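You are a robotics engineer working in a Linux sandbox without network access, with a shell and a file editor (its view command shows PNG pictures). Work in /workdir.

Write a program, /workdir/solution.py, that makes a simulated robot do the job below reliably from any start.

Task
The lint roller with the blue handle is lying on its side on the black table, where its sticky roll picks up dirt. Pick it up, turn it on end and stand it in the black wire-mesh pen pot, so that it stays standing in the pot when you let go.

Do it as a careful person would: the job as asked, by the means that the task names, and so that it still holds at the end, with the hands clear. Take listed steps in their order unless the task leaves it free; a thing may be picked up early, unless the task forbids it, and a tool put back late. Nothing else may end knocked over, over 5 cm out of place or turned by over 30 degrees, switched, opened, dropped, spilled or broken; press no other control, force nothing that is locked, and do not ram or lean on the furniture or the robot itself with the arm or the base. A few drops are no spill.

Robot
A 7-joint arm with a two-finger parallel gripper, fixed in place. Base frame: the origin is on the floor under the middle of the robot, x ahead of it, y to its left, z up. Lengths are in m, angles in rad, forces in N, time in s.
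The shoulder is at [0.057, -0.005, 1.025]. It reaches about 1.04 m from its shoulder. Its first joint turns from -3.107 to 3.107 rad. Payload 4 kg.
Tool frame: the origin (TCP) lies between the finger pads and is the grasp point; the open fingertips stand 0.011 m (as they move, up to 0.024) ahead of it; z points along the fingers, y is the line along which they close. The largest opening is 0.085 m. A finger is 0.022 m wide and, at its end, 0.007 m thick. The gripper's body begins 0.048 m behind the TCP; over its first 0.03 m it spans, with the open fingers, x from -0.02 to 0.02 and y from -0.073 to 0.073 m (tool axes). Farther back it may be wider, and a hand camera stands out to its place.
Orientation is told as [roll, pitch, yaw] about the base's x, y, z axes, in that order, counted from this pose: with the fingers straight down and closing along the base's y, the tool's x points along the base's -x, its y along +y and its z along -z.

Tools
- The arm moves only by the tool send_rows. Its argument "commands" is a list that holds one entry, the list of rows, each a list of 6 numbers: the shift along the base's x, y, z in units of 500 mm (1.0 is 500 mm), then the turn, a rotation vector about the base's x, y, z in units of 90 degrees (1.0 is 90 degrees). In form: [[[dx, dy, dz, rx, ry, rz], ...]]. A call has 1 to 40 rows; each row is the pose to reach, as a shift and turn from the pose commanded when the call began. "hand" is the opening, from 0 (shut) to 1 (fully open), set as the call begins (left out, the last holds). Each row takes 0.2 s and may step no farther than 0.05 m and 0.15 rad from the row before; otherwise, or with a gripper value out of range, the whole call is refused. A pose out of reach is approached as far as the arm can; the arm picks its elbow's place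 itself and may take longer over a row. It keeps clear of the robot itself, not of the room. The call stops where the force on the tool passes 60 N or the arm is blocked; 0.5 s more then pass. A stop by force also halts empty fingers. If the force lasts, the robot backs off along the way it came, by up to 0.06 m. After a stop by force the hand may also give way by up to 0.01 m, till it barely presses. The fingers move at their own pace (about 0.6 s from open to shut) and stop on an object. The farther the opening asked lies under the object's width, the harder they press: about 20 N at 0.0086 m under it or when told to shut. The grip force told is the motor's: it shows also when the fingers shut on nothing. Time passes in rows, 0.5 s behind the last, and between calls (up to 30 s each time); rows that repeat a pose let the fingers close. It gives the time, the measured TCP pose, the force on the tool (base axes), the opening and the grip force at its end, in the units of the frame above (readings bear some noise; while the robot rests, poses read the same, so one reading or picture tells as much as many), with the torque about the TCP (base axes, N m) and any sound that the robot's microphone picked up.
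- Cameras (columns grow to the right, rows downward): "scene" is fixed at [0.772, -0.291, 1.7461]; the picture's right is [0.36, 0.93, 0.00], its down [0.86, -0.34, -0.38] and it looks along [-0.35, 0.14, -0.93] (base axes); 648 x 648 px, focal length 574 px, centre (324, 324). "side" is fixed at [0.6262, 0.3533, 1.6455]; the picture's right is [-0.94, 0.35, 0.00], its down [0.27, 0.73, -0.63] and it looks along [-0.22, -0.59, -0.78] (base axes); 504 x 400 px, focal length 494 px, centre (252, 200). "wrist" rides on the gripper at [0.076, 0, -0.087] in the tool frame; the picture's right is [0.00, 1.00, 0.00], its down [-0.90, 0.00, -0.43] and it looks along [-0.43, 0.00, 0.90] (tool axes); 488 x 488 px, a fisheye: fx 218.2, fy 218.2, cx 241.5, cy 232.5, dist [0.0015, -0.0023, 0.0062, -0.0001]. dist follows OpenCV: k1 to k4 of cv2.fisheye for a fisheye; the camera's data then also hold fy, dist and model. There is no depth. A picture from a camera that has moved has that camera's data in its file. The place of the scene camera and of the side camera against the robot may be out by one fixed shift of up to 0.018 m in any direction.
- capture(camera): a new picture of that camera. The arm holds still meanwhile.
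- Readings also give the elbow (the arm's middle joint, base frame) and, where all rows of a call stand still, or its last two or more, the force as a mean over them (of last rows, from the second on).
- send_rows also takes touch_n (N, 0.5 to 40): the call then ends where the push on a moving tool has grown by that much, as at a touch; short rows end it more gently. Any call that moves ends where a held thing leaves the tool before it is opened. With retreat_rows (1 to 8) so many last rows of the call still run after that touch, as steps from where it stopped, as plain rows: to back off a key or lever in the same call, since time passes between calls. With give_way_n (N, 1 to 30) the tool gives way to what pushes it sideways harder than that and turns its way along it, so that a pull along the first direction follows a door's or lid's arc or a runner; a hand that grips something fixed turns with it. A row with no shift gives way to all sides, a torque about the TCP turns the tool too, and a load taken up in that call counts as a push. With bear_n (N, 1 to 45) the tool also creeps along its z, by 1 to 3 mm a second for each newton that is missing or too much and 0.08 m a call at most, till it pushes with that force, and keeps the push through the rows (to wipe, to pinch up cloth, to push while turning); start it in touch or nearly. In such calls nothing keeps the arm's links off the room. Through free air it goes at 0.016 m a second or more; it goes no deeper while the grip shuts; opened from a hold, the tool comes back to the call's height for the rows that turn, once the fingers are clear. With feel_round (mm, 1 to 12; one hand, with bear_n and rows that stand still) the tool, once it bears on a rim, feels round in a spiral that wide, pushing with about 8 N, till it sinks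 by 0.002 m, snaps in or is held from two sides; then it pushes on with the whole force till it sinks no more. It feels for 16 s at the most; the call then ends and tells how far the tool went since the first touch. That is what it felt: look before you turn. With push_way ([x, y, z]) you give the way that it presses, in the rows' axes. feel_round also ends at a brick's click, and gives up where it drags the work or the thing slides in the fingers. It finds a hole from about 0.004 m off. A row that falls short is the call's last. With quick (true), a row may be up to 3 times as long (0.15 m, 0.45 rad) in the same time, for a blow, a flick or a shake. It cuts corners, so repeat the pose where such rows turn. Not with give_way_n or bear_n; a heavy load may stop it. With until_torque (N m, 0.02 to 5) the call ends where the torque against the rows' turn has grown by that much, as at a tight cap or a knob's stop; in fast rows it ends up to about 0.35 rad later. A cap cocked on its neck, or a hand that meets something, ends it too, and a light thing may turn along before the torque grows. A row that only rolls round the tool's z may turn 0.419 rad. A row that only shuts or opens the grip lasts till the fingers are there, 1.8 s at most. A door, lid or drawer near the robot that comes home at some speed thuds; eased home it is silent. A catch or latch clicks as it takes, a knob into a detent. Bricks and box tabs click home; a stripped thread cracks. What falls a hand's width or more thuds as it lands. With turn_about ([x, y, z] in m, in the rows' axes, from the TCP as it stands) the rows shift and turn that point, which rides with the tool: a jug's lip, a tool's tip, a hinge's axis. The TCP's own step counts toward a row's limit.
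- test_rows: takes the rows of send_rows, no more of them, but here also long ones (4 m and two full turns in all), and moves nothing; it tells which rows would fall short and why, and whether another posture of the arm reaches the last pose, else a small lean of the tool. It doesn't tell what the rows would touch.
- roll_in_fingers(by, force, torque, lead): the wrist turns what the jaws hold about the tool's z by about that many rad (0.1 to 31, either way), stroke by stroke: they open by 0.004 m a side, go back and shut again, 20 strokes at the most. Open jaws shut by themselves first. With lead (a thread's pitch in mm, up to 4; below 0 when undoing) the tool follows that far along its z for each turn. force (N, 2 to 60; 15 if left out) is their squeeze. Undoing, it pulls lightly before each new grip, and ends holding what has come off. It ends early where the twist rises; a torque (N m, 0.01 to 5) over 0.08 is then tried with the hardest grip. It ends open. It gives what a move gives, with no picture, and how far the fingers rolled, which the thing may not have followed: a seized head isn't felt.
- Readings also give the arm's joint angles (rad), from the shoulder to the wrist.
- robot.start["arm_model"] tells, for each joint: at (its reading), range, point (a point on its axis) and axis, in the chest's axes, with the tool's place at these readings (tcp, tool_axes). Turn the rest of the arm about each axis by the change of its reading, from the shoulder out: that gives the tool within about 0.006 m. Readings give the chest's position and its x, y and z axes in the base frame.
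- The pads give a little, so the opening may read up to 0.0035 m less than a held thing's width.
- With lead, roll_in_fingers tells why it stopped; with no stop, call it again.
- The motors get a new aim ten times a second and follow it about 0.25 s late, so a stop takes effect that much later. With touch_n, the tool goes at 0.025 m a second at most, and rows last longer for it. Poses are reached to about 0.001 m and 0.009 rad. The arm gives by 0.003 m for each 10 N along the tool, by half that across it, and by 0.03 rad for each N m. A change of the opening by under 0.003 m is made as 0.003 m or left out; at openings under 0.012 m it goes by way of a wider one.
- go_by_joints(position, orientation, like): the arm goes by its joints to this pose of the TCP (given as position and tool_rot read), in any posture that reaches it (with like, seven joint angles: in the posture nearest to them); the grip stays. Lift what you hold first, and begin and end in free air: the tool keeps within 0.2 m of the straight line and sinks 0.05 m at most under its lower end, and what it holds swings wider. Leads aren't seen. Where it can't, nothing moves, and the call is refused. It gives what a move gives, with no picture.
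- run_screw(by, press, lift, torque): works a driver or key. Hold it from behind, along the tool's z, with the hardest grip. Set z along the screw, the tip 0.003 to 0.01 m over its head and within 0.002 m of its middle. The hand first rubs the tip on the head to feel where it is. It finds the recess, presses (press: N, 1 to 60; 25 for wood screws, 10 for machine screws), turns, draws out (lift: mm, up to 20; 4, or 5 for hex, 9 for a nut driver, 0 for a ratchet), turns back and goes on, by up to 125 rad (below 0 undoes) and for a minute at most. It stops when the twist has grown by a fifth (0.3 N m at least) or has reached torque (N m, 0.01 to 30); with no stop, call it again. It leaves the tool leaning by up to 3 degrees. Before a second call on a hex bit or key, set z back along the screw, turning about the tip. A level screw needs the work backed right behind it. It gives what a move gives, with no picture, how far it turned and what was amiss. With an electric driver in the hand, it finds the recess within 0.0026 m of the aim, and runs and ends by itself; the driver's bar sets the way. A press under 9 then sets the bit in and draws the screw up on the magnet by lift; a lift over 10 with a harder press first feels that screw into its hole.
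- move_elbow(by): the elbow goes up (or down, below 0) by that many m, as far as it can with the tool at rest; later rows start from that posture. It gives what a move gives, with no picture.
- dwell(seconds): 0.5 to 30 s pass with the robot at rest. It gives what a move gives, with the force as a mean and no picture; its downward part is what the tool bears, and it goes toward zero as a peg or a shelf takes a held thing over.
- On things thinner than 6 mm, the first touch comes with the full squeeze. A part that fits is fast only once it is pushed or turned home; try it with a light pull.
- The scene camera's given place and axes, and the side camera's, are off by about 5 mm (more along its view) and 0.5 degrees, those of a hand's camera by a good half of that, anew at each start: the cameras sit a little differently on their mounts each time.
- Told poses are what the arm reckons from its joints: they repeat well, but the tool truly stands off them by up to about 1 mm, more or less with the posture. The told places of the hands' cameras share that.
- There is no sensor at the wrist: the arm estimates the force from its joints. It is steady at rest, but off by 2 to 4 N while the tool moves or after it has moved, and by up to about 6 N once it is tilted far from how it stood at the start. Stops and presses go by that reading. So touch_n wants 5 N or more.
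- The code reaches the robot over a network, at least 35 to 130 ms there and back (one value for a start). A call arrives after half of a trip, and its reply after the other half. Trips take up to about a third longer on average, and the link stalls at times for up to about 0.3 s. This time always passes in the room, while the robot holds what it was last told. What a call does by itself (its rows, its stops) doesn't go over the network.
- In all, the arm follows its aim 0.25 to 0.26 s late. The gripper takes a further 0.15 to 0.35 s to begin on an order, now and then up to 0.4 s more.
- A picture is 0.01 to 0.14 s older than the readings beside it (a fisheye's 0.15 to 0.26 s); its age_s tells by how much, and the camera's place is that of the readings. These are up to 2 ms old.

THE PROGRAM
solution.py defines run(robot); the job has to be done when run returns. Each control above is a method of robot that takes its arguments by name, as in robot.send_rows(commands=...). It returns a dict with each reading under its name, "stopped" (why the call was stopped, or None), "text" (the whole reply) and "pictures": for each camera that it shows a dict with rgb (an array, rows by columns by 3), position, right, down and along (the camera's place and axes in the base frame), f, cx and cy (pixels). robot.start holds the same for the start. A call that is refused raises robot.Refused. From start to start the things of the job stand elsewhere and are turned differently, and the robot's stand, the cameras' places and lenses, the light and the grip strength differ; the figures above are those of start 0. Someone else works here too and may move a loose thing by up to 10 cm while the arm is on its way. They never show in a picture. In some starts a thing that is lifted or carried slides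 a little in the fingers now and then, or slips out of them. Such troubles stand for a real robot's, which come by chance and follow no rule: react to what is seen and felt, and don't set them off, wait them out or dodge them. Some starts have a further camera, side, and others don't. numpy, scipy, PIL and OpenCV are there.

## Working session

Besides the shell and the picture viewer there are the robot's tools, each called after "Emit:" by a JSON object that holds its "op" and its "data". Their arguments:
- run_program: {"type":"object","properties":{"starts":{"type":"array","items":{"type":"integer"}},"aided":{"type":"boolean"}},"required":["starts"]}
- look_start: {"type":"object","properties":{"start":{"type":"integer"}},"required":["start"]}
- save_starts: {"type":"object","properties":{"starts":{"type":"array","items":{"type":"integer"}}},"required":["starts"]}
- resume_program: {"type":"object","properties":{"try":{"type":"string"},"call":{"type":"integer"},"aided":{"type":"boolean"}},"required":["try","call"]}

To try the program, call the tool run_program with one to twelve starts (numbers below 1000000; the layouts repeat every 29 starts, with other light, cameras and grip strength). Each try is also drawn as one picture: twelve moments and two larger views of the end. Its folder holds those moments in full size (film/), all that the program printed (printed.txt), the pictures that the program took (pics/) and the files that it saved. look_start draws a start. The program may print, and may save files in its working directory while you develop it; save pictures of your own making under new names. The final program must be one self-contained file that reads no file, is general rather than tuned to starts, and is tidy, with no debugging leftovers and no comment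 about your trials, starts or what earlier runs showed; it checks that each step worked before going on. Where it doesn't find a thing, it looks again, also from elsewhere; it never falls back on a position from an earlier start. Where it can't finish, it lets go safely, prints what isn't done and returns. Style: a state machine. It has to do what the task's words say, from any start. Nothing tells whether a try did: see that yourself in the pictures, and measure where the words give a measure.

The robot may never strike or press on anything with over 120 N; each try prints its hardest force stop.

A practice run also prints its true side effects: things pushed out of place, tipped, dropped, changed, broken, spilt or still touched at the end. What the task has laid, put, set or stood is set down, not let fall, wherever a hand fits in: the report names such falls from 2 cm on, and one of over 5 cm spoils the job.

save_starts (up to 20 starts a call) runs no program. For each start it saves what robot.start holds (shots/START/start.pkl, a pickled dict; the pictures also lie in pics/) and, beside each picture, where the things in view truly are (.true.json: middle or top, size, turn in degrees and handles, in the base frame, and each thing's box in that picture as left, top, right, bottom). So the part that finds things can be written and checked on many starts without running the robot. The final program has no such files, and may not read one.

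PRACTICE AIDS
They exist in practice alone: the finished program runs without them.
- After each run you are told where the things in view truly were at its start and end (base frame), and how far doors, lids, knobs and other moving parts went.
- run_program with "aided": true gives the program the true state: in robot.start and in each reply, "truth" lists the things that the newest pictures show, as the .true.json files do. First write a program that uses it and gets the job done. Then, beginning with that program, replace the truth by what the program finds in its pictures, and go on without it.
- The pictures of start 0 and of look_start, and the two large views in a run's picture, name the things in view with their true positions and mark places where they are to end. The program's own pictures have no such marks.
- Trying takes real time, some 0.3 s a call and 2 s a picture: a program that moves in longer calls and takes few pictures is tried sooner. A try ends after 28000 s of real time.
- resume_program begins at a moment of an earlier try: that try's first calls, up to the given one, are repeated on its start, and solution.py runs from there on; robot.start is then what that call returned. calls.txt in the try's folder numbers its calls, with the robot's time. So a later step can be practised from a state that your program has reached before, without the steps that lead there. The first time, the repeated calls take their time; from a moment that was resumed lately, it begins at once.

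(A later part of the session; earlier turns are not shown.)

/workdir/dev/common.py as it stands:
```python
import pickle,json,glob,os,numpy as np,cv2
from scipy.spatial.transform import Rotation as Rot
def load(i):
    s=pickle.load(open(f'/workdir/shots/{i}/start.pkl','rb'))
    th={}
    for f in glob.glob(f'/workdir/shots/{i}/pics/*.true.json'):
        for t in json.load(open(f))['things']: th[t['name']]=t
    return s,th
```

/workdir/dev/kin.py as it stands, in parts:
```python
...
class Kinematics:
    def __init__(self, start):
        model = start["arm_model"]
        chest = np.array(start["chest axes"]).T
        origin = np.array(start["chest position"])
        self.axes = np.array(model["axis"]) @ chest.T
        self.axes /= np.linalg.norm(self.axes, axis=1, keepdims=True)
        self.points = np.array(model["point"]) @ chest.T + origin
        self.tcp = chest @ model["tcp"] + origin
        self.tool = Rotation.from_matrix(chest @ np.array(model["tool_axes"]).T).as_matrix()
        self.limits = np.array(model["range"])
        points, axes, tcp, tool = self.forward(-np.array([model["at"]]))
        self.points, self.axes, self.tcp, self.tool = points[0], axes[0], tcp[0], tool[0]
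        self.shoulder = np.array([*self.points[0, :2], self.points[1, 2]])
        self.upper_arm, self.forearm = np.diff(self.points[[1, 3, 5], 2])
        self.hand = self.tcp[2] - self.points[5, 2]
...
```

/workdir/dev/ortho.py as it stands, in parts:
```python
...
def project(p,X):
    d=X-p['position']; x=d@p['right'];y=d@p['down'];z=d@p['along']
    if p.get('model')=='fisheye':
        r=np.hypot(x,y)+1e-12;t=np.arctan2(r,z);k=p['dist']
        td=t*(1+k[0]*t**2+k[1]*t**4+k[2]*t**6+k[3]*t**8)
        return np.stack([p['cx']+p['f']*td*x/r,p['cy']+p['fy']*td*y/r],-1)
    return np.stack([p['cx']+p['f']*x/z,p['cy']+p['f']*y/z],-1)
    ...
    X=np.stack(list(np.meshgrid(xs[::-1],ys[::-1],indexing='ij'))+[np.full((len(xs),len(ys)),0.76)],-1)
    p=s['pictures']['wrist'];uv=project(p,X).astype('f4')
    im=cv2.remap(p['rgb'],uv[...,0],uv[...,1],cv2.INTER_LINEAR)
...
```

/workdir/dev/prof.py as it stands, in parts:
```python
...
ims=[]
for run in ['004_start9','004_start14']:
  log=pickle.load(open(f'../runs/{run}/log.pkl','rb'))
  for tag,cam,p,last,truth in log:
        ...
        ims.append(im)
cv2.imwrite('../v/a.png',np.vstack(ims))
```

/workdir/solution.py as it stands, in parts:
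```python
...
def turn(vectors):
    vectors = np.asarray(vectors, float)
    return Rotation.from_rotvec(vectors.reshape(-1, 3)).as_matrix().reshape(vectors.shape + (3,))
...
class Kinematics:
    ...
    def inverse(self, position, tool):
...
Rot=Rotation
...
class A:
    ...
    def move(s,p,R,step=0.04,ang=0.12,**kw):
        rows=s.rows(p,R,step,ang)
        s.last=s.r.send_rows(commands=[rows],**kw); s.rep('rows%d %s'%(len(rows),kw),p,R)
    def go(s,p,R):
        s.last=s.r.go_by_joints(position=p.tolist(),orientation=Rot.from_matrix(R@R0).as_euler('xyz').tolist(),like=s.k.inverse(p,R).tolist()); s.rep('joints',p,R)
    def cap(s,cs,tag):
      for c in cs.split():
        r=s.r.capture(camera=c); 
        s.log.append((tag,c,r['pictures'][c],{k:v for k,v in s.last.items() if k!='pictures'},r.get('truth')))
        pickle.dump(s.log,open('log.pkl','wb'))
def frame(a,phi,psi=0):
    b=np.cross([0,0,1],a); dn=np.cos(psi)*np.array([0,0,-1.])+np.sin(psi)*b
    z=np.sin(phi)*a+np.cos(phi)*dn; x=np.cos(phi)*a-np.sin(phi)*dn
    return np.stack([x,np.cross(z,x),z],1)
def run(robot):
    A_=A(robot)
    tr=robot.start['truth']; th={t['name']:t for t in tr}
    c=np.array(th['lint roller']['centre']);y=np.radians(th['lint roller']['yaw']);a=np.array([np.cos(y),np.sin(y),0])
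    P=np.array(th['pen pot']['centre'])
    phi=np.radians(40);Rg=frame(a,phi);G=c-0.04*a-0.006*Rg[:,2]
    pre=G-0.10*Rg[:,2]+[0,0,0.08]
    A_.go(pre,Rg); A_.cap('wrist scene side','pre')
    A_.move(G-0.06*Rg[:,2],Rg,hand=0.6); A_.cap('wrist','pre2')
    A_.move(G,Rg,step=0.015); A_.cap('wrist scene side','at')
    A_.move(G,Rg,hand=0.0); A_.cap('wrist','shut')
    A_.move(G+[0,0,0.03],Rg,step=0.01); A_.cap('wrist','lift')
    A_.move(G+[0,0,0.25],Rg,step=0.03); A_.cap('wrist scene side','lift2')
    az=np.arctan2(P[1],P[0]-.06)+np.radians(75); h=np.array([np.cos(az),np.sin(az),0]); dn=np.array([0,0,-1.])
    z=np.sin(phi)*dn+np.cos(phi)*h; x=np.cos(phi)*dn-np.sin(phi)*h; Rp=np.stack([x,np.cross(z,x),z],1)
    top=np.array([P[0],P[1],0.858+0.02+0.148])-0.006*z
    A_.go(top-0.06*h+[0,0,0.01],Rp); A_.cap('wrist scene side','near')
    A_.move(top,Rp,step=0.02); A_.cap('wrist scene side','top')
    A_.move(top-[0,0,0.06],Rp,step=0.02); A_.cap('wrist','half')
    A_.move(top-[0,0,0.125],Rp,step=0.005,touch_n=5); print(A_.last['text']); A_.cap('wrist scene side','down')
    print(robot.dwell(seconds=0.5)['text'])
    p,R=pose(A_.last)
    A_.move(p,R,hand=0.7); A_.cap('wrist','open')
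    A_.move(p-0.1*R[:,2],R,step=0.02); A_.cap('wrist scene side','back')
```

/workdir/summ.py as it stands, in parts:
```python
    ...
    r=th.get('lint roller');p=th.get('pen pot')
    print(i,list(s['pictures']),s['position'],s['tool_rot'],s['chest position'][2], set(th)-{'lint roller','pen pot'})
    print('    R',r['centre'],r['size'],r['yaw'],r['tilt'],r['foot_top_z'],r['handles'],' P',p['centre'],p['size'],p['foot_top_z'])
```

View /workdir/v/a.png

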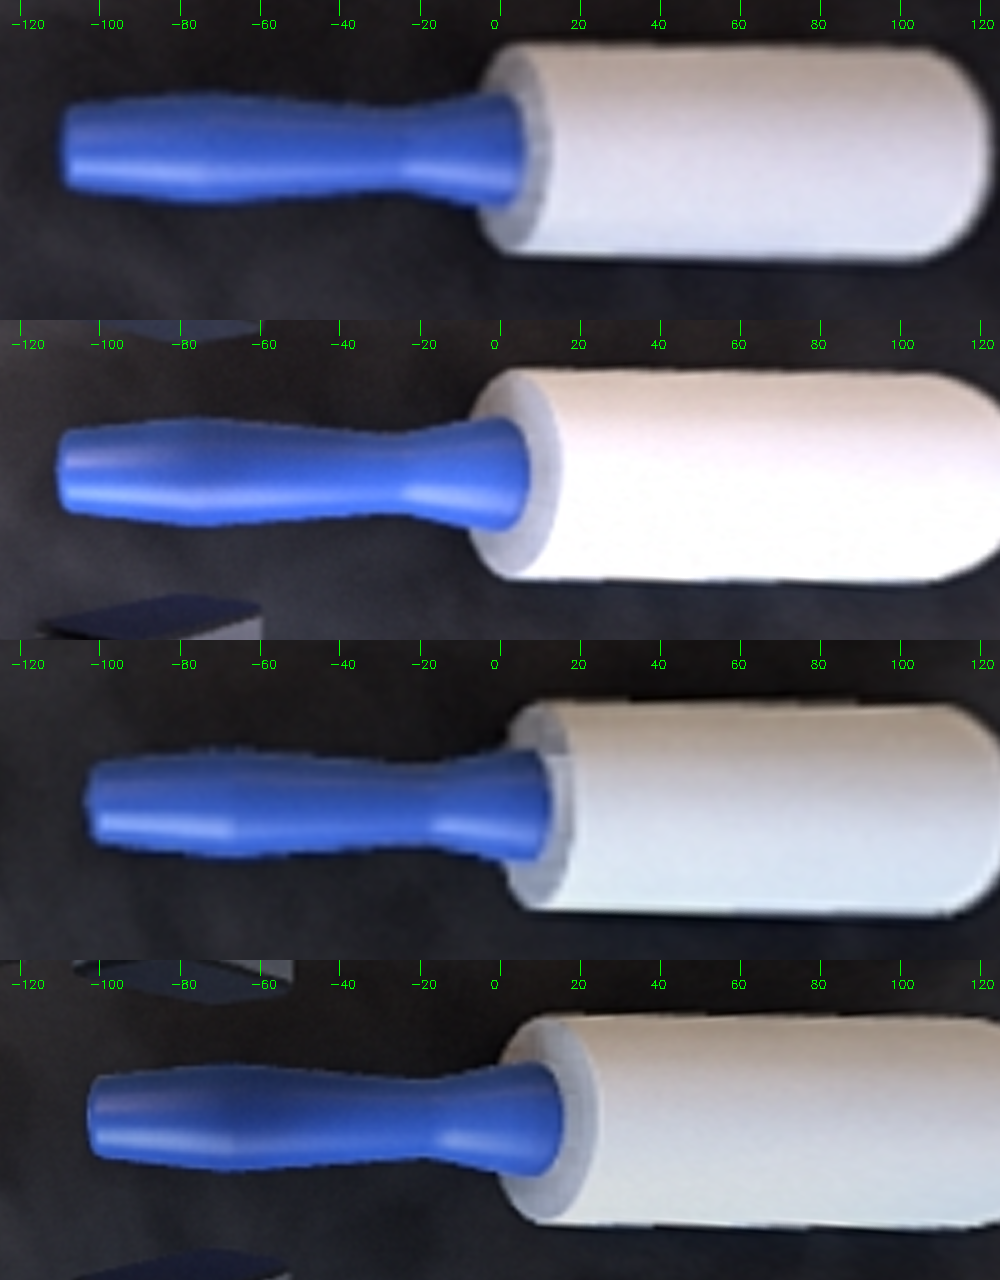

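View /workdir/v/b.png

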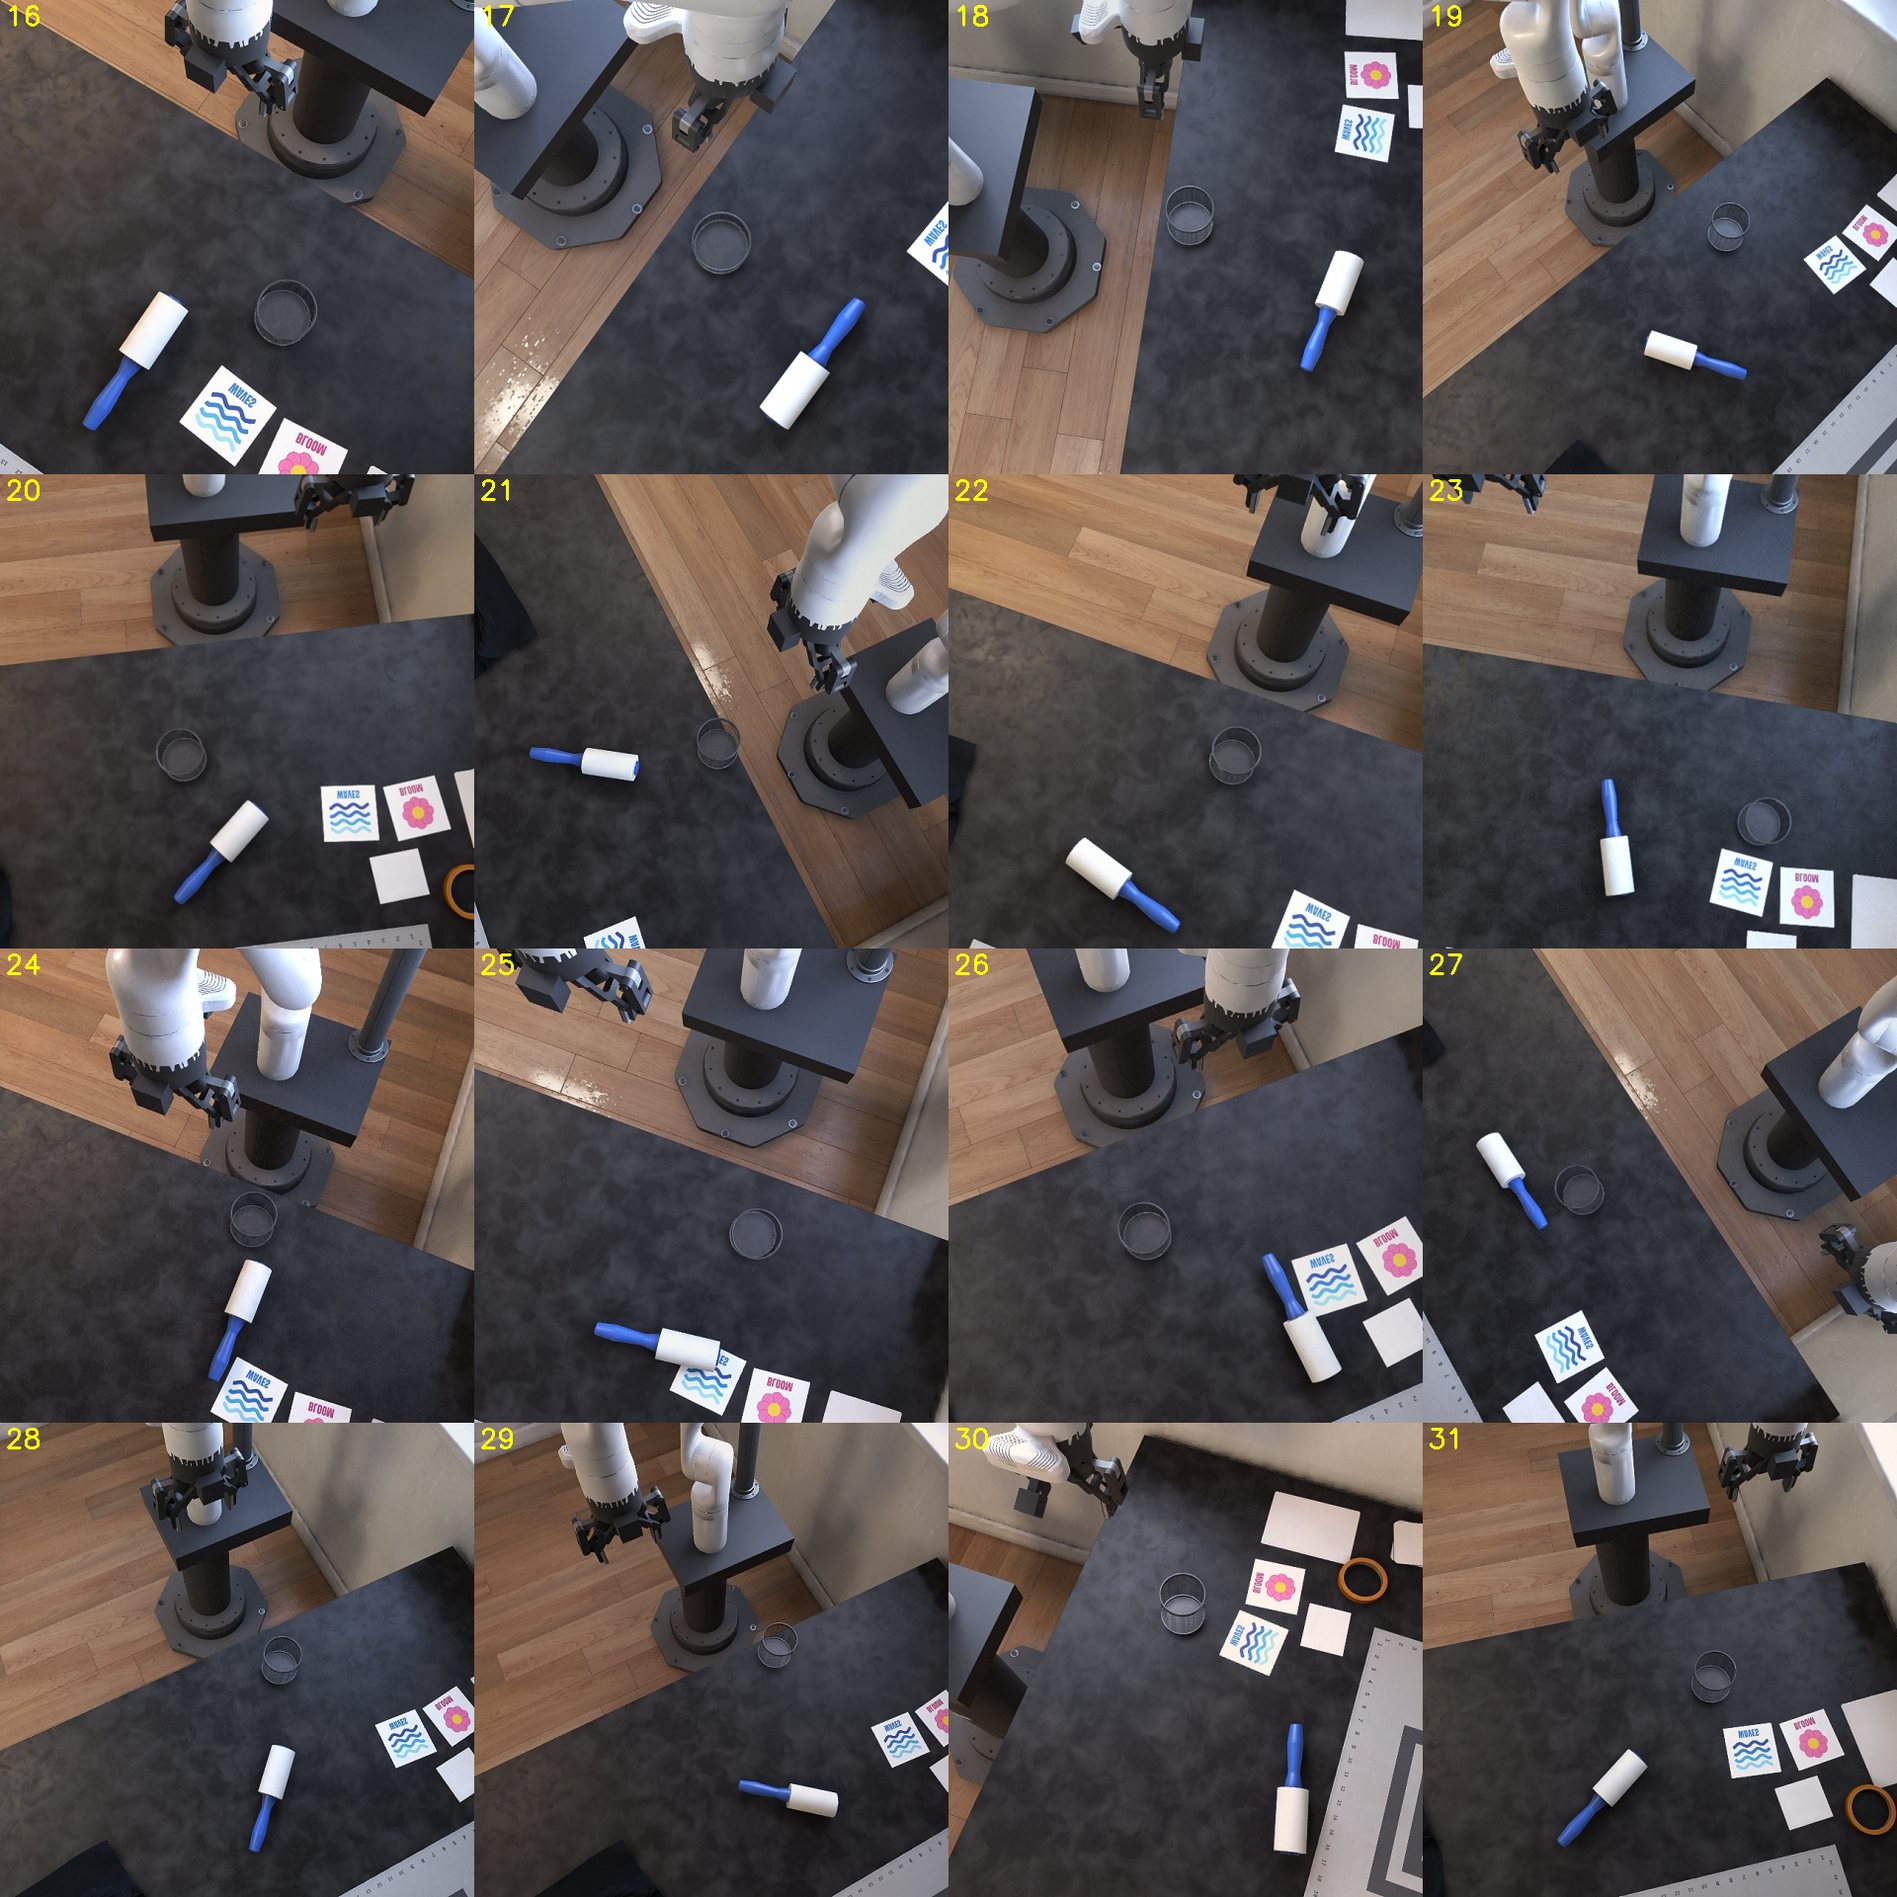

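```bash
cd /workdir/dev; cat > inhand.py <<'E'
from common import *
import sys
np.set_printoptions(precision=4,suppress=True,linewidth=200)
R0=np.diag([-1.,1,-1])
for run in sys.argv[1:]:
  log=pickle.load(open(f'../runs/{run}/log.pkl','rb'))
  for tag,cam,p,last,truth in log:
    th={t['name']:t for t in truth}
    if cam=='wrist' and 'sticky roll' in th and 'lint roller' in th:
        R=Rot.from_euler('xyz',last['tool_rot']).as_matrix()@R0;P=np.array(last['position'])
        c=np.array(th['lint roller']['centre']);a=np.array(th['sticky roll']['axis']);at=R.T@a
        print(run,tag,'c',R.T@(c-P),'phi %.1f'%np.degrees(np.arctan2(at[2],at[0])),'side %.1f'%np.degrees(at[1]),last['grip_width'],last['gripper_force'],th.get('pen pot',{}).get('centre'),c)
E
python3 inhand.py 004_start9 004_start14
cat > handview.py <<'E'
from common import *; from ortho import project
R0=np.diag([-1.,1,-1])
ims=[]
for run,tags in [('004_start9',[('side','pre'),('side','lift2'),('side','near'),('scene','near')])]:
  log=pickle.load(open(f'../runs/{run}/log.pkl','rb'))
  for tag,cam,p,last,truth in log:
    if (cam,tag) in tags:
        R=Rot.from_euler('xyz',last['tool_rot']).as_matrix()@R0;P=np.array(last['position'])
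        v=R.T@(P-p['position']);print(cam,tag,v/np.linalg.norm(v))
        u=np.arange(-0.12,0.12,0.0006);w=np.arange(-0.26,0.04,0.0006)
        X=P+u[None,:,None]*R[:,0]+w[:,None,None]*R[:,2]
        uv=project(p,X).astype('f4');im=cv2.remap(p['rgb'],uv[...,0],uv[...,1],cv2.INTER_CUBIC)[:,:,::-1].copy()
        im=(255*(im/255.)**0.6).astype('u1')
        for q in range(-100,101,20): k=int((q/1000+.12)/.0006);cv2.line(im,(k,0),(k,8),(0,255,0));cv2.putText(im,str(q),(k-10,20),0,0.3,(0,255,0))
        for q in range(-240,41,20): k=int((q/1000+.26)/.0006);cv2.line(im,(0,k),(8,k),(0,255,0));cv2.putText(im,str(q),(10,k+3),0,0.3,(0,255,0))
        ims.append(im)
for i in (17,18):
        s,_=load(i);p=s['pictures']['scene'];R=Rot.from_euler('xyz',s['tool_rot']).as_matrix()@R0;P=np.array(s['position'])
        v=R.T@(P-p['position']);print(i,v/np.linalg.norm(v))
cv2.imwrite('../v/a.png',np.hstack(ims))
E
python3 handview.py
```

```text
004_start9 pre c [-0.02    0.0001  0.1928] phi 39.8 side -0.6 0.085 0.0 [0.543, -0.083, 0.809] [ 0.755 -0.216  0.786]
004_start9 pre2 c [ 0.0301 -0.0011  0.0921] phi 40.1 side -0.5 0.0511 0.1 [0.543, -0.083, 0.809] [ 0.755 -0.216  0.786]
004_start9 at c [0.0308 0.0014 0.0314] phi 40.0 side -0.5 0.0511 0.1 [0.543, -0.083, 0.809] [ 0.755 -0.216  0.786]
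004_start9 shut c [ 0.0317 -0.0004  0.0323] phi 40.0 side -0.4 0.023 21.6 [0.543, -0.083, 0.809] [ 0.756 -0.216  0.786]
004_start9 lift c [0.0232 0.0002 0.0398] phi 51.2 side -0.5 0.023 21.5 [0.543, -0.083, 0.809] [ 0.754 -0.216  0.806]
004_start9 lift2 c [ 0.0219 -0.0004  0.0393] phi 51.9 side -0.2 0.023 22.0 [0.543, -0.083, 0.809] [ 0.754 -0.216  1.023]
004_start9 near c [ 0.0239 -0.0004  0.0381] phi 52.2 side -0.6 0.023 21.6 [0.543, -0.083, 0.809] [ 0.522 -0.129  0.997]
004_start9 top c [0.0237 0.0003 0.0378] phi 51.8 side -0.8 0.023 21.3 [0.543, -0.083, 0.809] [ 0.547 -0.074  0.988]
004_start9 half c [0.0191 0.0002 0.0397] phi 56.5 side -0.5 0.023 21.5 [0.561, -0.047, 0.809] [ 0.548 -0.071  0.929]
004_start9 down c [ 0.0212 -0.0001  0.0397] phi 55.4 side -0.6 0.023 21.9 [0.555, -0.058, 0.811] [ 0.548 -0.072  0.873]
004_start9 open c [ 0.0039 -0.0013  0.062 ] phi 39.8 side -0.1 0.0601 0.1 [0.557, -0.056, 0.809] [ 0.561 -0.047  0.872]
004_start9 back c [ 0.0032 -0.0015  0.1624] phi 39.9 side -0.1 0.0601 0.0 [0.557, -0.056, 0.809] [ 0.561 -0.047  0.872]
004_start14 pre c [-0.0205 -0.0005  0.1932] phi 39.8 side -0.5 0.0851 0.1 [0.449, -0.119, 0.809] [ 0.762 -0.159  0.786]
004_start14 pre2 c [0.031  0.0006 0.0912] phi 39.9 side 0.0 0.0513 0.0 [0.449, -0.119, 0.809] [ 0.762 -0.159  0.786]
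004_start14 at c [0.0307 0.0006 0.0312] phi 40.3 side -0.0 0.0513 0.0 [0.449, -0.119, 0.809] [ 0.762 -0.159  0.786]
004_start14 shut c [0.0301 0.0006 0.033 ] phi 39.9 side 0.2 0.0232 29.9 [0.449, -0.119, 0.809] [ 0.762 -0.16   0.786]
004_start14 lift c [0.0294 0.0006 0.033 ] phi 40.0 side 0.3 0.0232 29.6 [0.449, -0.119, 0.809] [ 0.762 -0.159  0.814]
004_start14 lift2 c [0.0294 0.0007 0.0339] phi 39.9 side 0.2 0.0232 29.9 [0.449, -0.119, 0.809] [ 0.763 -0.16   1.033]
004_start14 near c [0.0297 0.0003 0.034 ] phi 40.8 side 0.0 0.0232 29.7 [0.449, -0.119, 0.809] [ 0.418 -0.168  0.995]
004_start14 top c [0.0298 0.     0.0342] phi 40.8 side -0.1 0.0232 29.5 [0.449, -0.119, 0.809] [ 0.451 -0.116  0.985]
004_start14 half c [ 0.0295 -0.0002  0.0337] phi 40.4 side 0.1 0.0232 29.5 [0.449, -0.119, 0.809] [ 0.45  -0.118  0.926]
004_start14 down c [ 0.0295 -0.      0.034 ] phi 40.4 side 0.1 0.0232 29.8 [0.449, -0.119, 0.809] [ 0.45  -0.116  0.872]
004_start14 open c [0.0294 0.0006 0.0342] phi 39.9 side -0.2 0.0596 0.1 [0.449, -0.119, 0.809] [ 0.45  -0.116  0.872]
004_start14 back c [0.0287 0.0001 0.1343] phi 40.0 side -0.2 0.0596 0.0 [0.449, -0.119, 0.809] [ 0.45  -0.116  0.872]
side pre [-0.97933972  0.20112399  0.02104418]
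side lift2 [-0.97265579  0.23171472 -0.01577957]
scene near [0.809015   0.38719555 0.44223787]
side near [ 0.83753921  0.52187123 -0.16179769]
17 [0.14669642 0.27211045 0.95101843]
18 [0.10847171 0.47500187 0.87327379]
```

View /workdir/v/a.png

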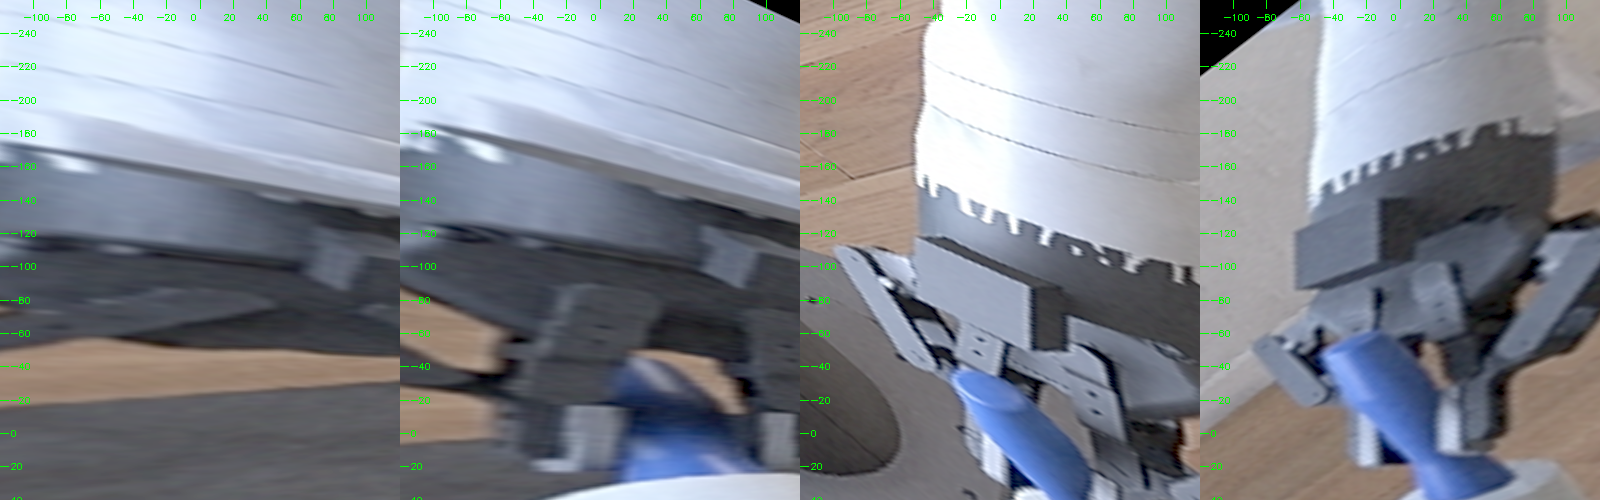

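```bash
cd /workdir; python3 - <<'E'
s=open('solution.py').read()
s=s[:s.index('def run(robot)')]
s+='''
def run(robot):
    A_=A(robot)
    tr=robot.start['truth']; th={t['name']:t for t in tr}
    c=np.array(th['lint roller']['centre']);y=np.radians(th['lint roller']['yaw']);a=np.array([np.cos(y),np.sin(y),0])
    cam=robot.start['pictures']['scene']
    P=cam['position']+0.55*cam['along']+0.1*cam['down']
    yv=cam['along']; z=cam['down']
    R=np.stack([np.cross(yv,z),yv,z],1); R=Rot.from_matrix(R).as_matrix()
    try:
        A_.go(P,R); A_.cap('scene','sideon')
        R=R@turn([0,0,np.pi/2]) if abs(A_.k.inverse(P,R@turn([0,0,np.pi/2]))[6])<2 else R@turn([0,0,-np.pi/2])
        A_.move(P,R); A_.cap('scene','face85')
        A_.move(P,R,hand=0.55); A_.cap('scene','face47')
        A_.move(P,R,hand=0.27); A_.cap('scene','face23')
    except robot.Refused as e: print(e)
    first=True
    for s,phi in [(-0.04,40),(-0.027,40),(-0.02,40),(-0.027,25),(-0.027,0),(-0.04,40),(-0.033,40),(-0.027,48)]:
        phi=np.radians(phi);Rg=frame(a,phi);G=c+s*a-0.005*Rg[:,2]
        if A_.k.inverse(G,Rg)[3]<0.15: continue
        if first: A_.go(G-0.1*Rg[:,2]+[0,0,0.08],Rg); first=False
        A_.move(G-0.04*Rg[:,2],Rg,hand=0.6)
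        A_.move(G,Rg,step=0.015)
        A_.move(G,Rg,hand=0.0)
        A_.move(G+[0,0,0.04],Rg,step=0.01); A_.cap('wrist','lift %s %.0f'%(s,np.degrees(phi)))
        A_.move(G,Rg,step=0.01)
        A_.move(G,Rg,hand=0.6)
        A_.move(G-0.05*Rg[:,2],Rg); A_.cap('wrist','left')
        th={t['name']:t for t in A_.log[-1][-1]}
        c=np.array(th['lint roller']['centre']);y=np.radians(th['lint roller']['yaw']);a=np.array([np.cos(y),np.sin(y),0])
'''
open('solution.py','w').write(s)
E
```

```text
(no output)
```

Emit:
{"op": "run_program", "data": {"starts": [9,26], "aided": true}}

```text
start 9: the program ran to its end; ended at 90 s after 74 calls; force stops 0; side effects: none; picture: runs/005_start9/film.png
truly, at the start (base frame, m): lint roller middle [0.755, -0.216, 0.786], turned 28.0 degrees; pen pot middle [0.543, -0.083, 0.809], turned -129.0 degrees
truly, at the end (base frame, m): lint roller middle [0.762, -0.219, 0.786], turned 31.0 degrees; pen pot middle [0.543, -0.083, 0.809], turned -129.0 degrees; sticky roll middle [0.808, -0.191, 0.786], turned to -4.7 degrees (shut 0.0, open 360.0); wave transfer middle [0.815, 0.145, 0.76], its own corners [[0.77, 0.199, 0.76], [0.761, 0.1, 0.76], [0.86, 0.091, 0.76], [0.869, 0.19, 0.76]], 100% lying open
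truly, parts that move: sticky roll turns from 0 (shut) to 360 (open) degrees: 0 at the start, -4.9 to 0 on the way, -4.7 at the end
.7 q [-0.656, 1.049, -0.124, 1.258, -0.867, 0.703, 1.775] mine [-0.59  1.05 -0.    1.25 -0.98  0.77  1.83] None ["joints allow a turn about the tool's z of"]
rows1 {'hand': 0.6} t 79.8 err [ 0.0001 -0.0005  0.0001] [-0.002 -0.003  0.002] F [0.2, 1.5, 0.4] w 0.0511 0.2 q [-0.658, 1.052, -0.12, 1.248, -0.86, 0.716, 1.775] mine [-0.59  1.05 -0.    1.25 -0.98  0.77  1.83] None ["joints allow a turn about the tool's z of"]
rows2 {} t 80.8 err [-0.001   0.0001 -0.0006] [-0.001  0.005  0.003] F [-1.3, 2.1, -0.4] w 0.0511 0.1 q [-0.688, 0.962, -0.082, 1.304, -0.859, 0.784, 1.777] mine [-0.64  0.96 -0.    1.31 -0.95  0.82  1.82] None ["joints allow a turn about the tool's z of"]
rows2 {'hand': 0.6} t 82.0 err [ 0.0002 -0.0004  0.0005] [-0.001  0.002 -0.   ] F [-0.8, 1.7, 0.8] w 0.0511 0.1 q [-0.799, 1.031, -0.225, 1.34, -0.981, 0.726, 1.979] mine [-0.68  1.01 -0.    1.35 -1.19  0.85  2.07] None ["joints allow a turn about the tool's z of"]
rows3 {} t 83.3 err [ 0.0008  0.0005 -0.0001] [-0.001  0.002 -0.   ] F [-0.2, 0.6, 1.7] w 0.0511 0.0 q [-0.752, 1.101, -0.234, 1.285, -0.993, 0.682, 1.974] mine [-0.63  1.08 -0.    1.29 -1.22  0.81  2.07] None ["joints allow a turn about the tool's z of"]
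rows1 {'hand': 0.0} t 84.6 err [-0.0006  0.0003  0.0001] [-0.001 -0.002 -0.002] F [0.3, -0.3, 1.2] w 0.0254 21.5 q [-0.759, 1.1, -0.243, 1.293, -0.998, 0.677, 1.984] mine [-0.63  1.08 -0.    1.29 -1.22  0.81  2.07] None ["joints allow a turn about the tool's z of"]
rows4 {} t 86.1 err [ 0.0002  0.0002 -0.0001] [-0.002  0.001 -0.001] F [0.0, 0.0, -1.8] w 0.025 22.0 q [-0.745, 1.028, -0.216, 1.292, -0.965, 0.721, 1.902] mine [-0.63  1.01 -0.    1.3  -1.16  0.84  1.99] None ["joints allow a turn about the tool's z of"]
rows4 {} t 87.7 err [-0.0002 -0.0003 -0.0002] [ 0.    -0.003 -0.003] F [-0.2, 0.0, 2.1] w 0.025 21.7 q [-0.764, 1.103, -0.251, 1.29, -0.988, 0.672, 1.979] mine [-0.63  1.08 -0.    1.29 -1.22  0.81  2.07] None ["joints allow a turn about the tool's z of"]
rows1 {'hand': 0.6} t 89.0 err [ 0.     -0.0003  0.0001] [ 0.01  -0.003  0.006] F [0.7, 0.0, 1.6] w 0.0507 0.0 q [-0.764, 1.108, -0.248, 1.276, -0.979, 0.693, 1.972] mine [-0.63  1.08 -0.    1.29 -1.22  0.81  2.07] None ["joints allow a turn about the tool's z of"]
rows2 {} t 90.0 err [-0.0005  0.0007 -0.0004] [-0.005  0.004 -0.003] F [-0.8, 0.4, -0.2] w 0.0507 0.0 q [-0.808, 1.012, -0.216, 1.36, -0.986, 0.731, 1.986] mine [-0.69  1.   -0.    1.36 -1.18  0.86  2.07] None ["joints allow a turn about the tool's z of"]

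start 26: the program ran to its end; ended at 92 s after 81 calls; force stops 0; side effects: none; picture: runs/005_start26/film.png
truly, at the start (base frame, m): lint roller middle [0.794, 0.065, 0.786], turned 3.0 degrees; pen pot middle [0.58, -0.113, 0.809], turned -15.0 degrees
truly, at the end (base frame, m): lint roller middle [0.796, 0.062, 0.786], turned 3.0 degrees; pen pot middle [0.58, -0.113, 0.809], turned -15.0 degrees; wave transfer middle [0.765, 0.145, 0.76], its own corners [[0.72, 0.199, 0.76], [0.711, 0.099, 0.76], [0.81, 0.091, 0.76], [0.819, 0.19, 0.76]], 100% lying open; sticky roll middle [0.85, 0.065, 0.786], turned to 5.6 degrees (shut 0.0, open 360.0); flower transfer middle [0.77, 0.27, 0.76], its own corners [[0.715, 0.314, 0.76], [0.726, 0.215, 0.76], [0.825, 0.225, 0.76], [0.815, 0.325, 0.76]], 100% lying open; blank fabric patch middle [0.885, 0.215, 0.761], its own corners [[0.842, 0.257, 0.761], [0.848, 0.167, 0.761], [0.928, 0.173, 0.761], [0.922, 0.262, 0.761]], 100% lying open; heat tape roll middle [0.925, 0.335, 0.767], turned -90.0 degrees; blank photo plate middle [0.8, 0.42, 0.761], turned -87.0 degrees
truly, parts that move: sticky roll turns from 0 (shut) to 360 (open) degrees: 0 at the start, -1.5 to 5.6 on the way, 5.6 at the end
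224 34.7 q [0.169, 0.895, 0.106, 1.658, 0.243, -0.112, -0.335] mine [ 0.1   0.9   0.    1.65  2.85  0.11 -2.89] None ["joints allow a turn about the tool's z of"]
rows1 {'hand': 0.6} t 81.7 err [ 0.0001 -0.0004  0.0001] [ 0.001  0.005 -0.003] F [-1.2, -1.5, -0.3] w 0.0508 0.1 q [0.155, 0.894, 0.093, 1.653, 0.25, -0.098, -0.333] mine [ 0.1   0.9   0.    1.65  2.85  0.11 -2.89] None ["joints allow a turn about the tool's z of"]
rows2 {} t 82.7 err [-0.0002 -0.0011 -0.0001] [0.001 0.003 0.006] F [-2.1, -1.9, -1.0] w 0.0508 0.1 q [0.154, 0.775, 0.087, 1.768, 0.257, -0.096, -0.321] mine [ 0.1   0.78  0.    1.77  2.82  0.11 -2.86] None ["joints allow a turn about the tool's z of"]
rows2 {'hand': 0.6} t 83.8 err [0.0003 0.0013 0.0001] [ 0.003 -0.001 -0.001] F [-1.0, -1.9, -1.1] w 0.0508 0.1 q [0.262, 0.845, 0.234, 1.862, 0.206, -0.4, -0.358] mine [ 0.11  0.84  0.    1.86  3.04  0.39 -3.08] None ["joints allow a turn about the tool's z of"]
rows3 {} t 84.9 err [-0.0001 -0.0008 -0.0003] [ 0.003 -0.    -0.002] F [-2.0, -0.6, -1.1] w 0.0508 0.1 q [0.239, 0.934, 0.218, 1.754, 0.206, -0.382, -0.363] mine [ 0.1   0.93  0.    1.75  3.04  0.37 -3.08] None ["joints allow a turn about the tool's z of"]
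rows1 {'hand': 0.0} t 86.5 err [0.0004 0.0001 0.0002] [-0.004  0.004  0.006] F [-1.2, -0.6, -1.6] w 0.0248 34.8 q [0.243, 0.932, 0.22, 1.751, 0.209, -0.374, -0.36] mine [ 0.1   0.93  0.    1.75  3.04  0.37 -3.08] None ["joints allow a turn about the tool's z of"]
rows4 {} t 87.8 err [-0.0003  0.0001 -0.0001] [ 0.    -0.003 -0.005] F [-1.2, -0.1, -2.5] w 0.0248 34.9 q [0.237, 0.848, 0.208, 1.759, 0.218, -0.302, -0.36] mine [ 0.1   0.84  0.    1.75  3.01  0.29 -3.05] None ["joints allow a turn about the tool's z of"]
rows4 {} t 89.3 err [0.0003 0.0003 0.0002] [ 0.    -0.001  0.003] F [-2.1, -0.9, -2.5] w 0.0248 35.0 q [0.237, 0.934, 0.213, 1.754, 0.202, -0.382, -0.351] mine [ 0.1   0.93  0.    1.75  3.04  0.37 -3.08] None ["joints allow a turn about the tool's z of"]
rows1 {'hand': 0.6} t 90.6 err [0.0001 0.0003 0.0003] [ 0.    -0.    -0.005] F [-2.4, -0.3, -1.2] w 0.0516 0.1 q [0.246, 0.934, 0.222, 1.752, 0.19, -0.377, -0.353] mine [ 0.1   0.93  0.    1.75  3.04  0.37 -3.08] None ["joints allow a turn about the tool's z of"]
rows2 {} t 91.5 err [-0.0014 -0.0002 -0.0009] [-0.001  0.002  0.004] F [-1.3, -1.6, -0.9] w 0.0516 0.0 q [0.257, 0.82, 0.227, 1.894, 0.197, -0.405, -0.333] mine [ 0.11  0.81  0.    1.88  3.03  0.39 -3.08] None ["joints allow a turn about the tool's z of"]
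```

```bash
cd /workdir/dev; python3 inhand.py 005_start9 005_start26 | grep lift | cut -c1-110
cat > handview.py <<'E'
from common import *; from ortho import project
R0=np.diag([-1.,1,-1])
ims=[]
for run in ['005_start9']:
  log=pickle.load(open(f'../runs/{run}/log.pkl','rb'))
  for tag,cam,p,last,truth in log:
    if cam=='scene':
        R=Rot.from_euler('xyz',last['tool_rot']).as_matrix()@R0;P=np.array(last['position'])
        u=np.arange(-0.11,0.11,0.0006);w=np.arange(-0.24,0.04,0.0006)
        X=P+u[None,:,None]*R[:,0 if tag=='sideon' else 1]+w[:,None,None]*R[:,2]
        uv=project(p,X).astype('f4');im=cv2.remap(p['rgb'],uv[...,0],uv[...,1],cv2.INTER_CUBIC)[:,:,::-1].copy()
        im=(255*(im/255.)**0.6).astype('u1')
        for q in range(-100,101,20): k=int((q/1000+.11)/.0006);cv2.line(im,(k,0),(k,8),(0,255,0));cv2.putText(im,str(q),(k-10,20),0,0.3,(0,255,0))
        for q in range(-220,41,20): k=int((q/1000+.24)/.0006);cv2.line(im,(0,k),(8,k),(0,255,0));cv2.putText(im,str(q),(10,k+3),0,0.3,(0,255,0))
        ims.append(im)
cv2.imwrite('../v/a.png',np.hstack(ims))
E
python3 handview.py; head -3 ../runs/005_start9/printed.txt | cut -c1-200; python3 - <<'E'
import pickle
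log=pickle.load(open('/workdir/runs/005_start26/log.pkl','rb'))
seen={}
for l in log:
    for t in l[-1]: seen[t['name']]=t
for k,t in seen.items(): print(k,{a:b for a,b in t.items() if a in('size','foot_top_z','centre')})
E
```

```text
005_start9 lift -0.04 40 c [0.0239 0.0002 0.0384] phi 50.9 side 0.0 0.023 21.5 [0.543, -0.083, 0.809] [ 0.756 
005_start9 lift -0.027 40 c [ 0.0201 -0.0002  0.0226] phi 39.6 side 0.3 0.0242 21.5 [0.543, -0.083, 0.809] [ 0
005_start9 lift -0.02 40 c [0.0156 0.0008 0.0197] phi 39.9 side -0.5 0.0265 22.1 [0.543, -0.083, 0.809] [ 0.75
005_start9 lift -0.027 25 c [0.0255 0.0006 0.0176] phi 25.3 side -0.3 0.0218 21.7 [0.543, -0.083, 0.809] [ 0.7
005_start9 lift -0.027 0 c [ 0.0264 -0.0001  0.0057] phi -0.1 side -0.1 0.0218 21.9 [0.543, -0.083, 0.809] [ 0
005_start9 lift -0.04 40 c [ 0.0201 -0.0002  0.0407] phi 54.9 side -0.3 0.023 21.7 [0.543, -0.083, 0.809] [ 0.
005_start9 lift -0.033 40 c [ 0.0248 -0.      0.0268] phi 40.5 side 0.1 0.0218 22.2 [0.543, -0.083, 0.809] [ 0
005_start9 lift -0.027 48 c [ 0.0175 -0.0004  0.0271] phi 56.5 side -0.6 0.025 22.0 [0.543, -0.083, 0.809] [ 0
005_start26 lift -0.04 40 c [0.0299 0.0003 0.032 ] phi 39.9 side -0.5 0.0232 35.0 [0.58, -0.113, 0.809] [0.794
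005_start26 lift -0.027 40 c [0.0213 0.0011 0.0227] phi 40.2 side -0.6 0.0232 34.9 [0.58, -0.113, 0.809] [0.79
005_start26 lift -0.02 40 c [0.0152 0.0003 0.0179] phi 39.9 side 0.3 0.0264 35.2 [0.58, -0.113, 0.809] [0.796 
005_start26 lift -0.027 25 c [0.0245 0.0002 0.0169] phi 24.9 side 0.1 0.0224 34.2 [0.58, -0.113, 0.809] [0.796
005_start26 lift -0.027 0 c [ 0.0261 -0.0001  0.0047] phi -0.3 side 0.6 0.022 34.6 [0.58, -0.113, 0.809] [0.79
005_start26 lift -0.04 40 c [0.0305 0.0009 0.0315] phi 40.4 side 0.1 0.0232 34.8 [0.58, -0.113, 0.809] [0.796 
005_start26 lift -0.033 40 c [0.0244 0.0007 0.0267] phi 40.1 side 0.3 0.0224 34.6 [0.58, -0.113, 0.809] [0.795
005_start26 lift -0.027 48 c [0.0169 0.0009 0.0252] phi 47.6 side -0.1 0.0248 34.9 [0.58, -0.113, 0.809] [0.79
it found no way there; nothing moved
joints t 12.0 err [-0.0001  0.0001  0.0005] [ 0.003 -0.002  0.005] F [0.5, -0.6, 1.4] w 0.085 0.0 q [-0.733, 0.738, -0.047, 1.344, -0.792, 0.939, 1.641] mine [-0.7   0.73 -0.    1.35 -0.82  0.95  1.65
rows4 {'hand': 0.6} t 13.4 err [ 0.0007 -0.0003 -0.0001] [-0.005  0.002 -0.003] F [0.1, -0.8, 1.7] w 0.0511 0.0 q [-0.693, 0.949, -0.099, 1.372, -0.902, 0.71, 1.806] mine [-0.64  0.95 -0.    1.37 -1. 
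lint roller {'centre': [0.796, 0.062, 0.786], 'size': [0.216, 0.029, 0.029], 'foot_top_z': [0.771, 0.8]}
pen pot {'centre': [0.58, -0.113, 0.809], 'size': [0.08, 0.08, 0.098], 'foot_top_z': [0.76, 0.858]}
sticky roll {'centre': [0.85, 0.065, 0.786]}
wave transfer {'centre': [0.765, 0.145, 0.76]}
blank fabric patch {'centre': [0.885, 0.215, 0.761]}
flower transfer {'centre': [0.77, 0.27, 0.76]}
heat tape roll {'centre': [0.925, 0.335, 0.767], 'size': [0.092, 0.092, 0.012], 'foot_top_z': [0.76, 0.773]}
blank photo plate {'centre': [0.8, 0.42, 0.761], 'size': [0.127, 0.178, 0.001], 'foot_top_z': [0.76, 0.761]}Traceback (most recent call last):
  File "/workdir/dev/handview.py", line 16, in <module>
    cv2.imwrite('../v/a.png',np.hstack(ims))
                             ~~~~~~~~~^^^^^
    return _nx.concatenate(arrs, 1, dtype=dtype, casting=casting)
           ~~~~~~~~~~~~~~~^^^^^^^^^^^^^^^^^^^^^^^^^^^^^^^^^^^^^^^
ValueError: need at least one array to concatenate
```

View /workdir/v/a.png

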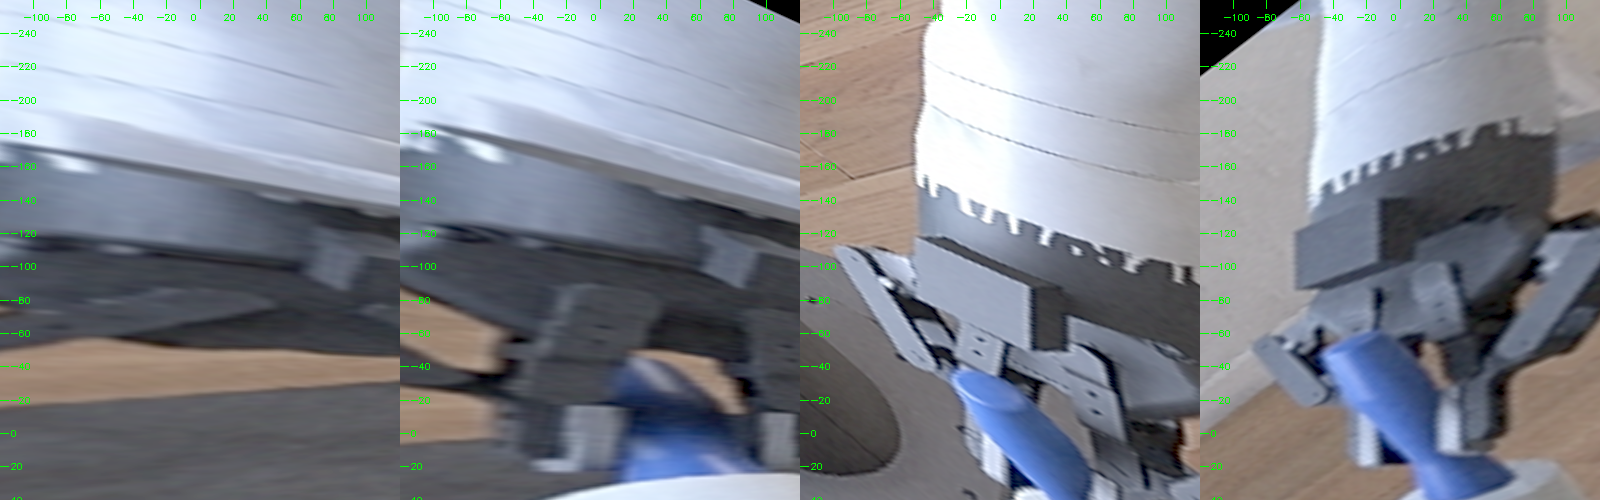

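```bash
cd /workdir/dev; rm ../v/a.png; sed -i "s/005_start9/005_start26/" handview.py; python3 handview.py;  head -3 ../runs/005_start26/printed.txt | cut -c1-200; ls ../v
```

```text
joints t 5.9 err [-0.0002 -0.0001 -0.    ] [-0.004 -0.004 -0.001] F [0.3, -4.0, -0.2] w 0.0852 0.0 q [0.045, 0.274, -0.037, 1.857, 2.149, 0.55, 2.395] mine [0.07 0.27 0.   1.86 2.15 0.54 2.39] None []
rows14 {} t 9.4 err [ 0.      0.0002 -0.    ] [ 0.003 -0.004  0.004] F [-0.7, -3.2, 0.5] w 0.0852 0.1 q [-0.152, 0.288, -0.281, 1.85, 2.133, 0.6, 0.885] mine [0.07 0.27 0.   1.86 2.15 0.54 0.82] None 
rows1 {'hand': 0.55} t 10.8 err [ 0.      0.0002 -0.0001] [ 0.002 -0.002  0.004] F [-0.7, -3.1, 0.4] w 0.0472 0.1 q [-0.152, 0.288, -0.279, 1.85, 2.133, 0.6, 0.887] mine [0.07 0.27 0.   1.86 2.15 0.54
a.png
b.png
c.png
d.png
e.png
```

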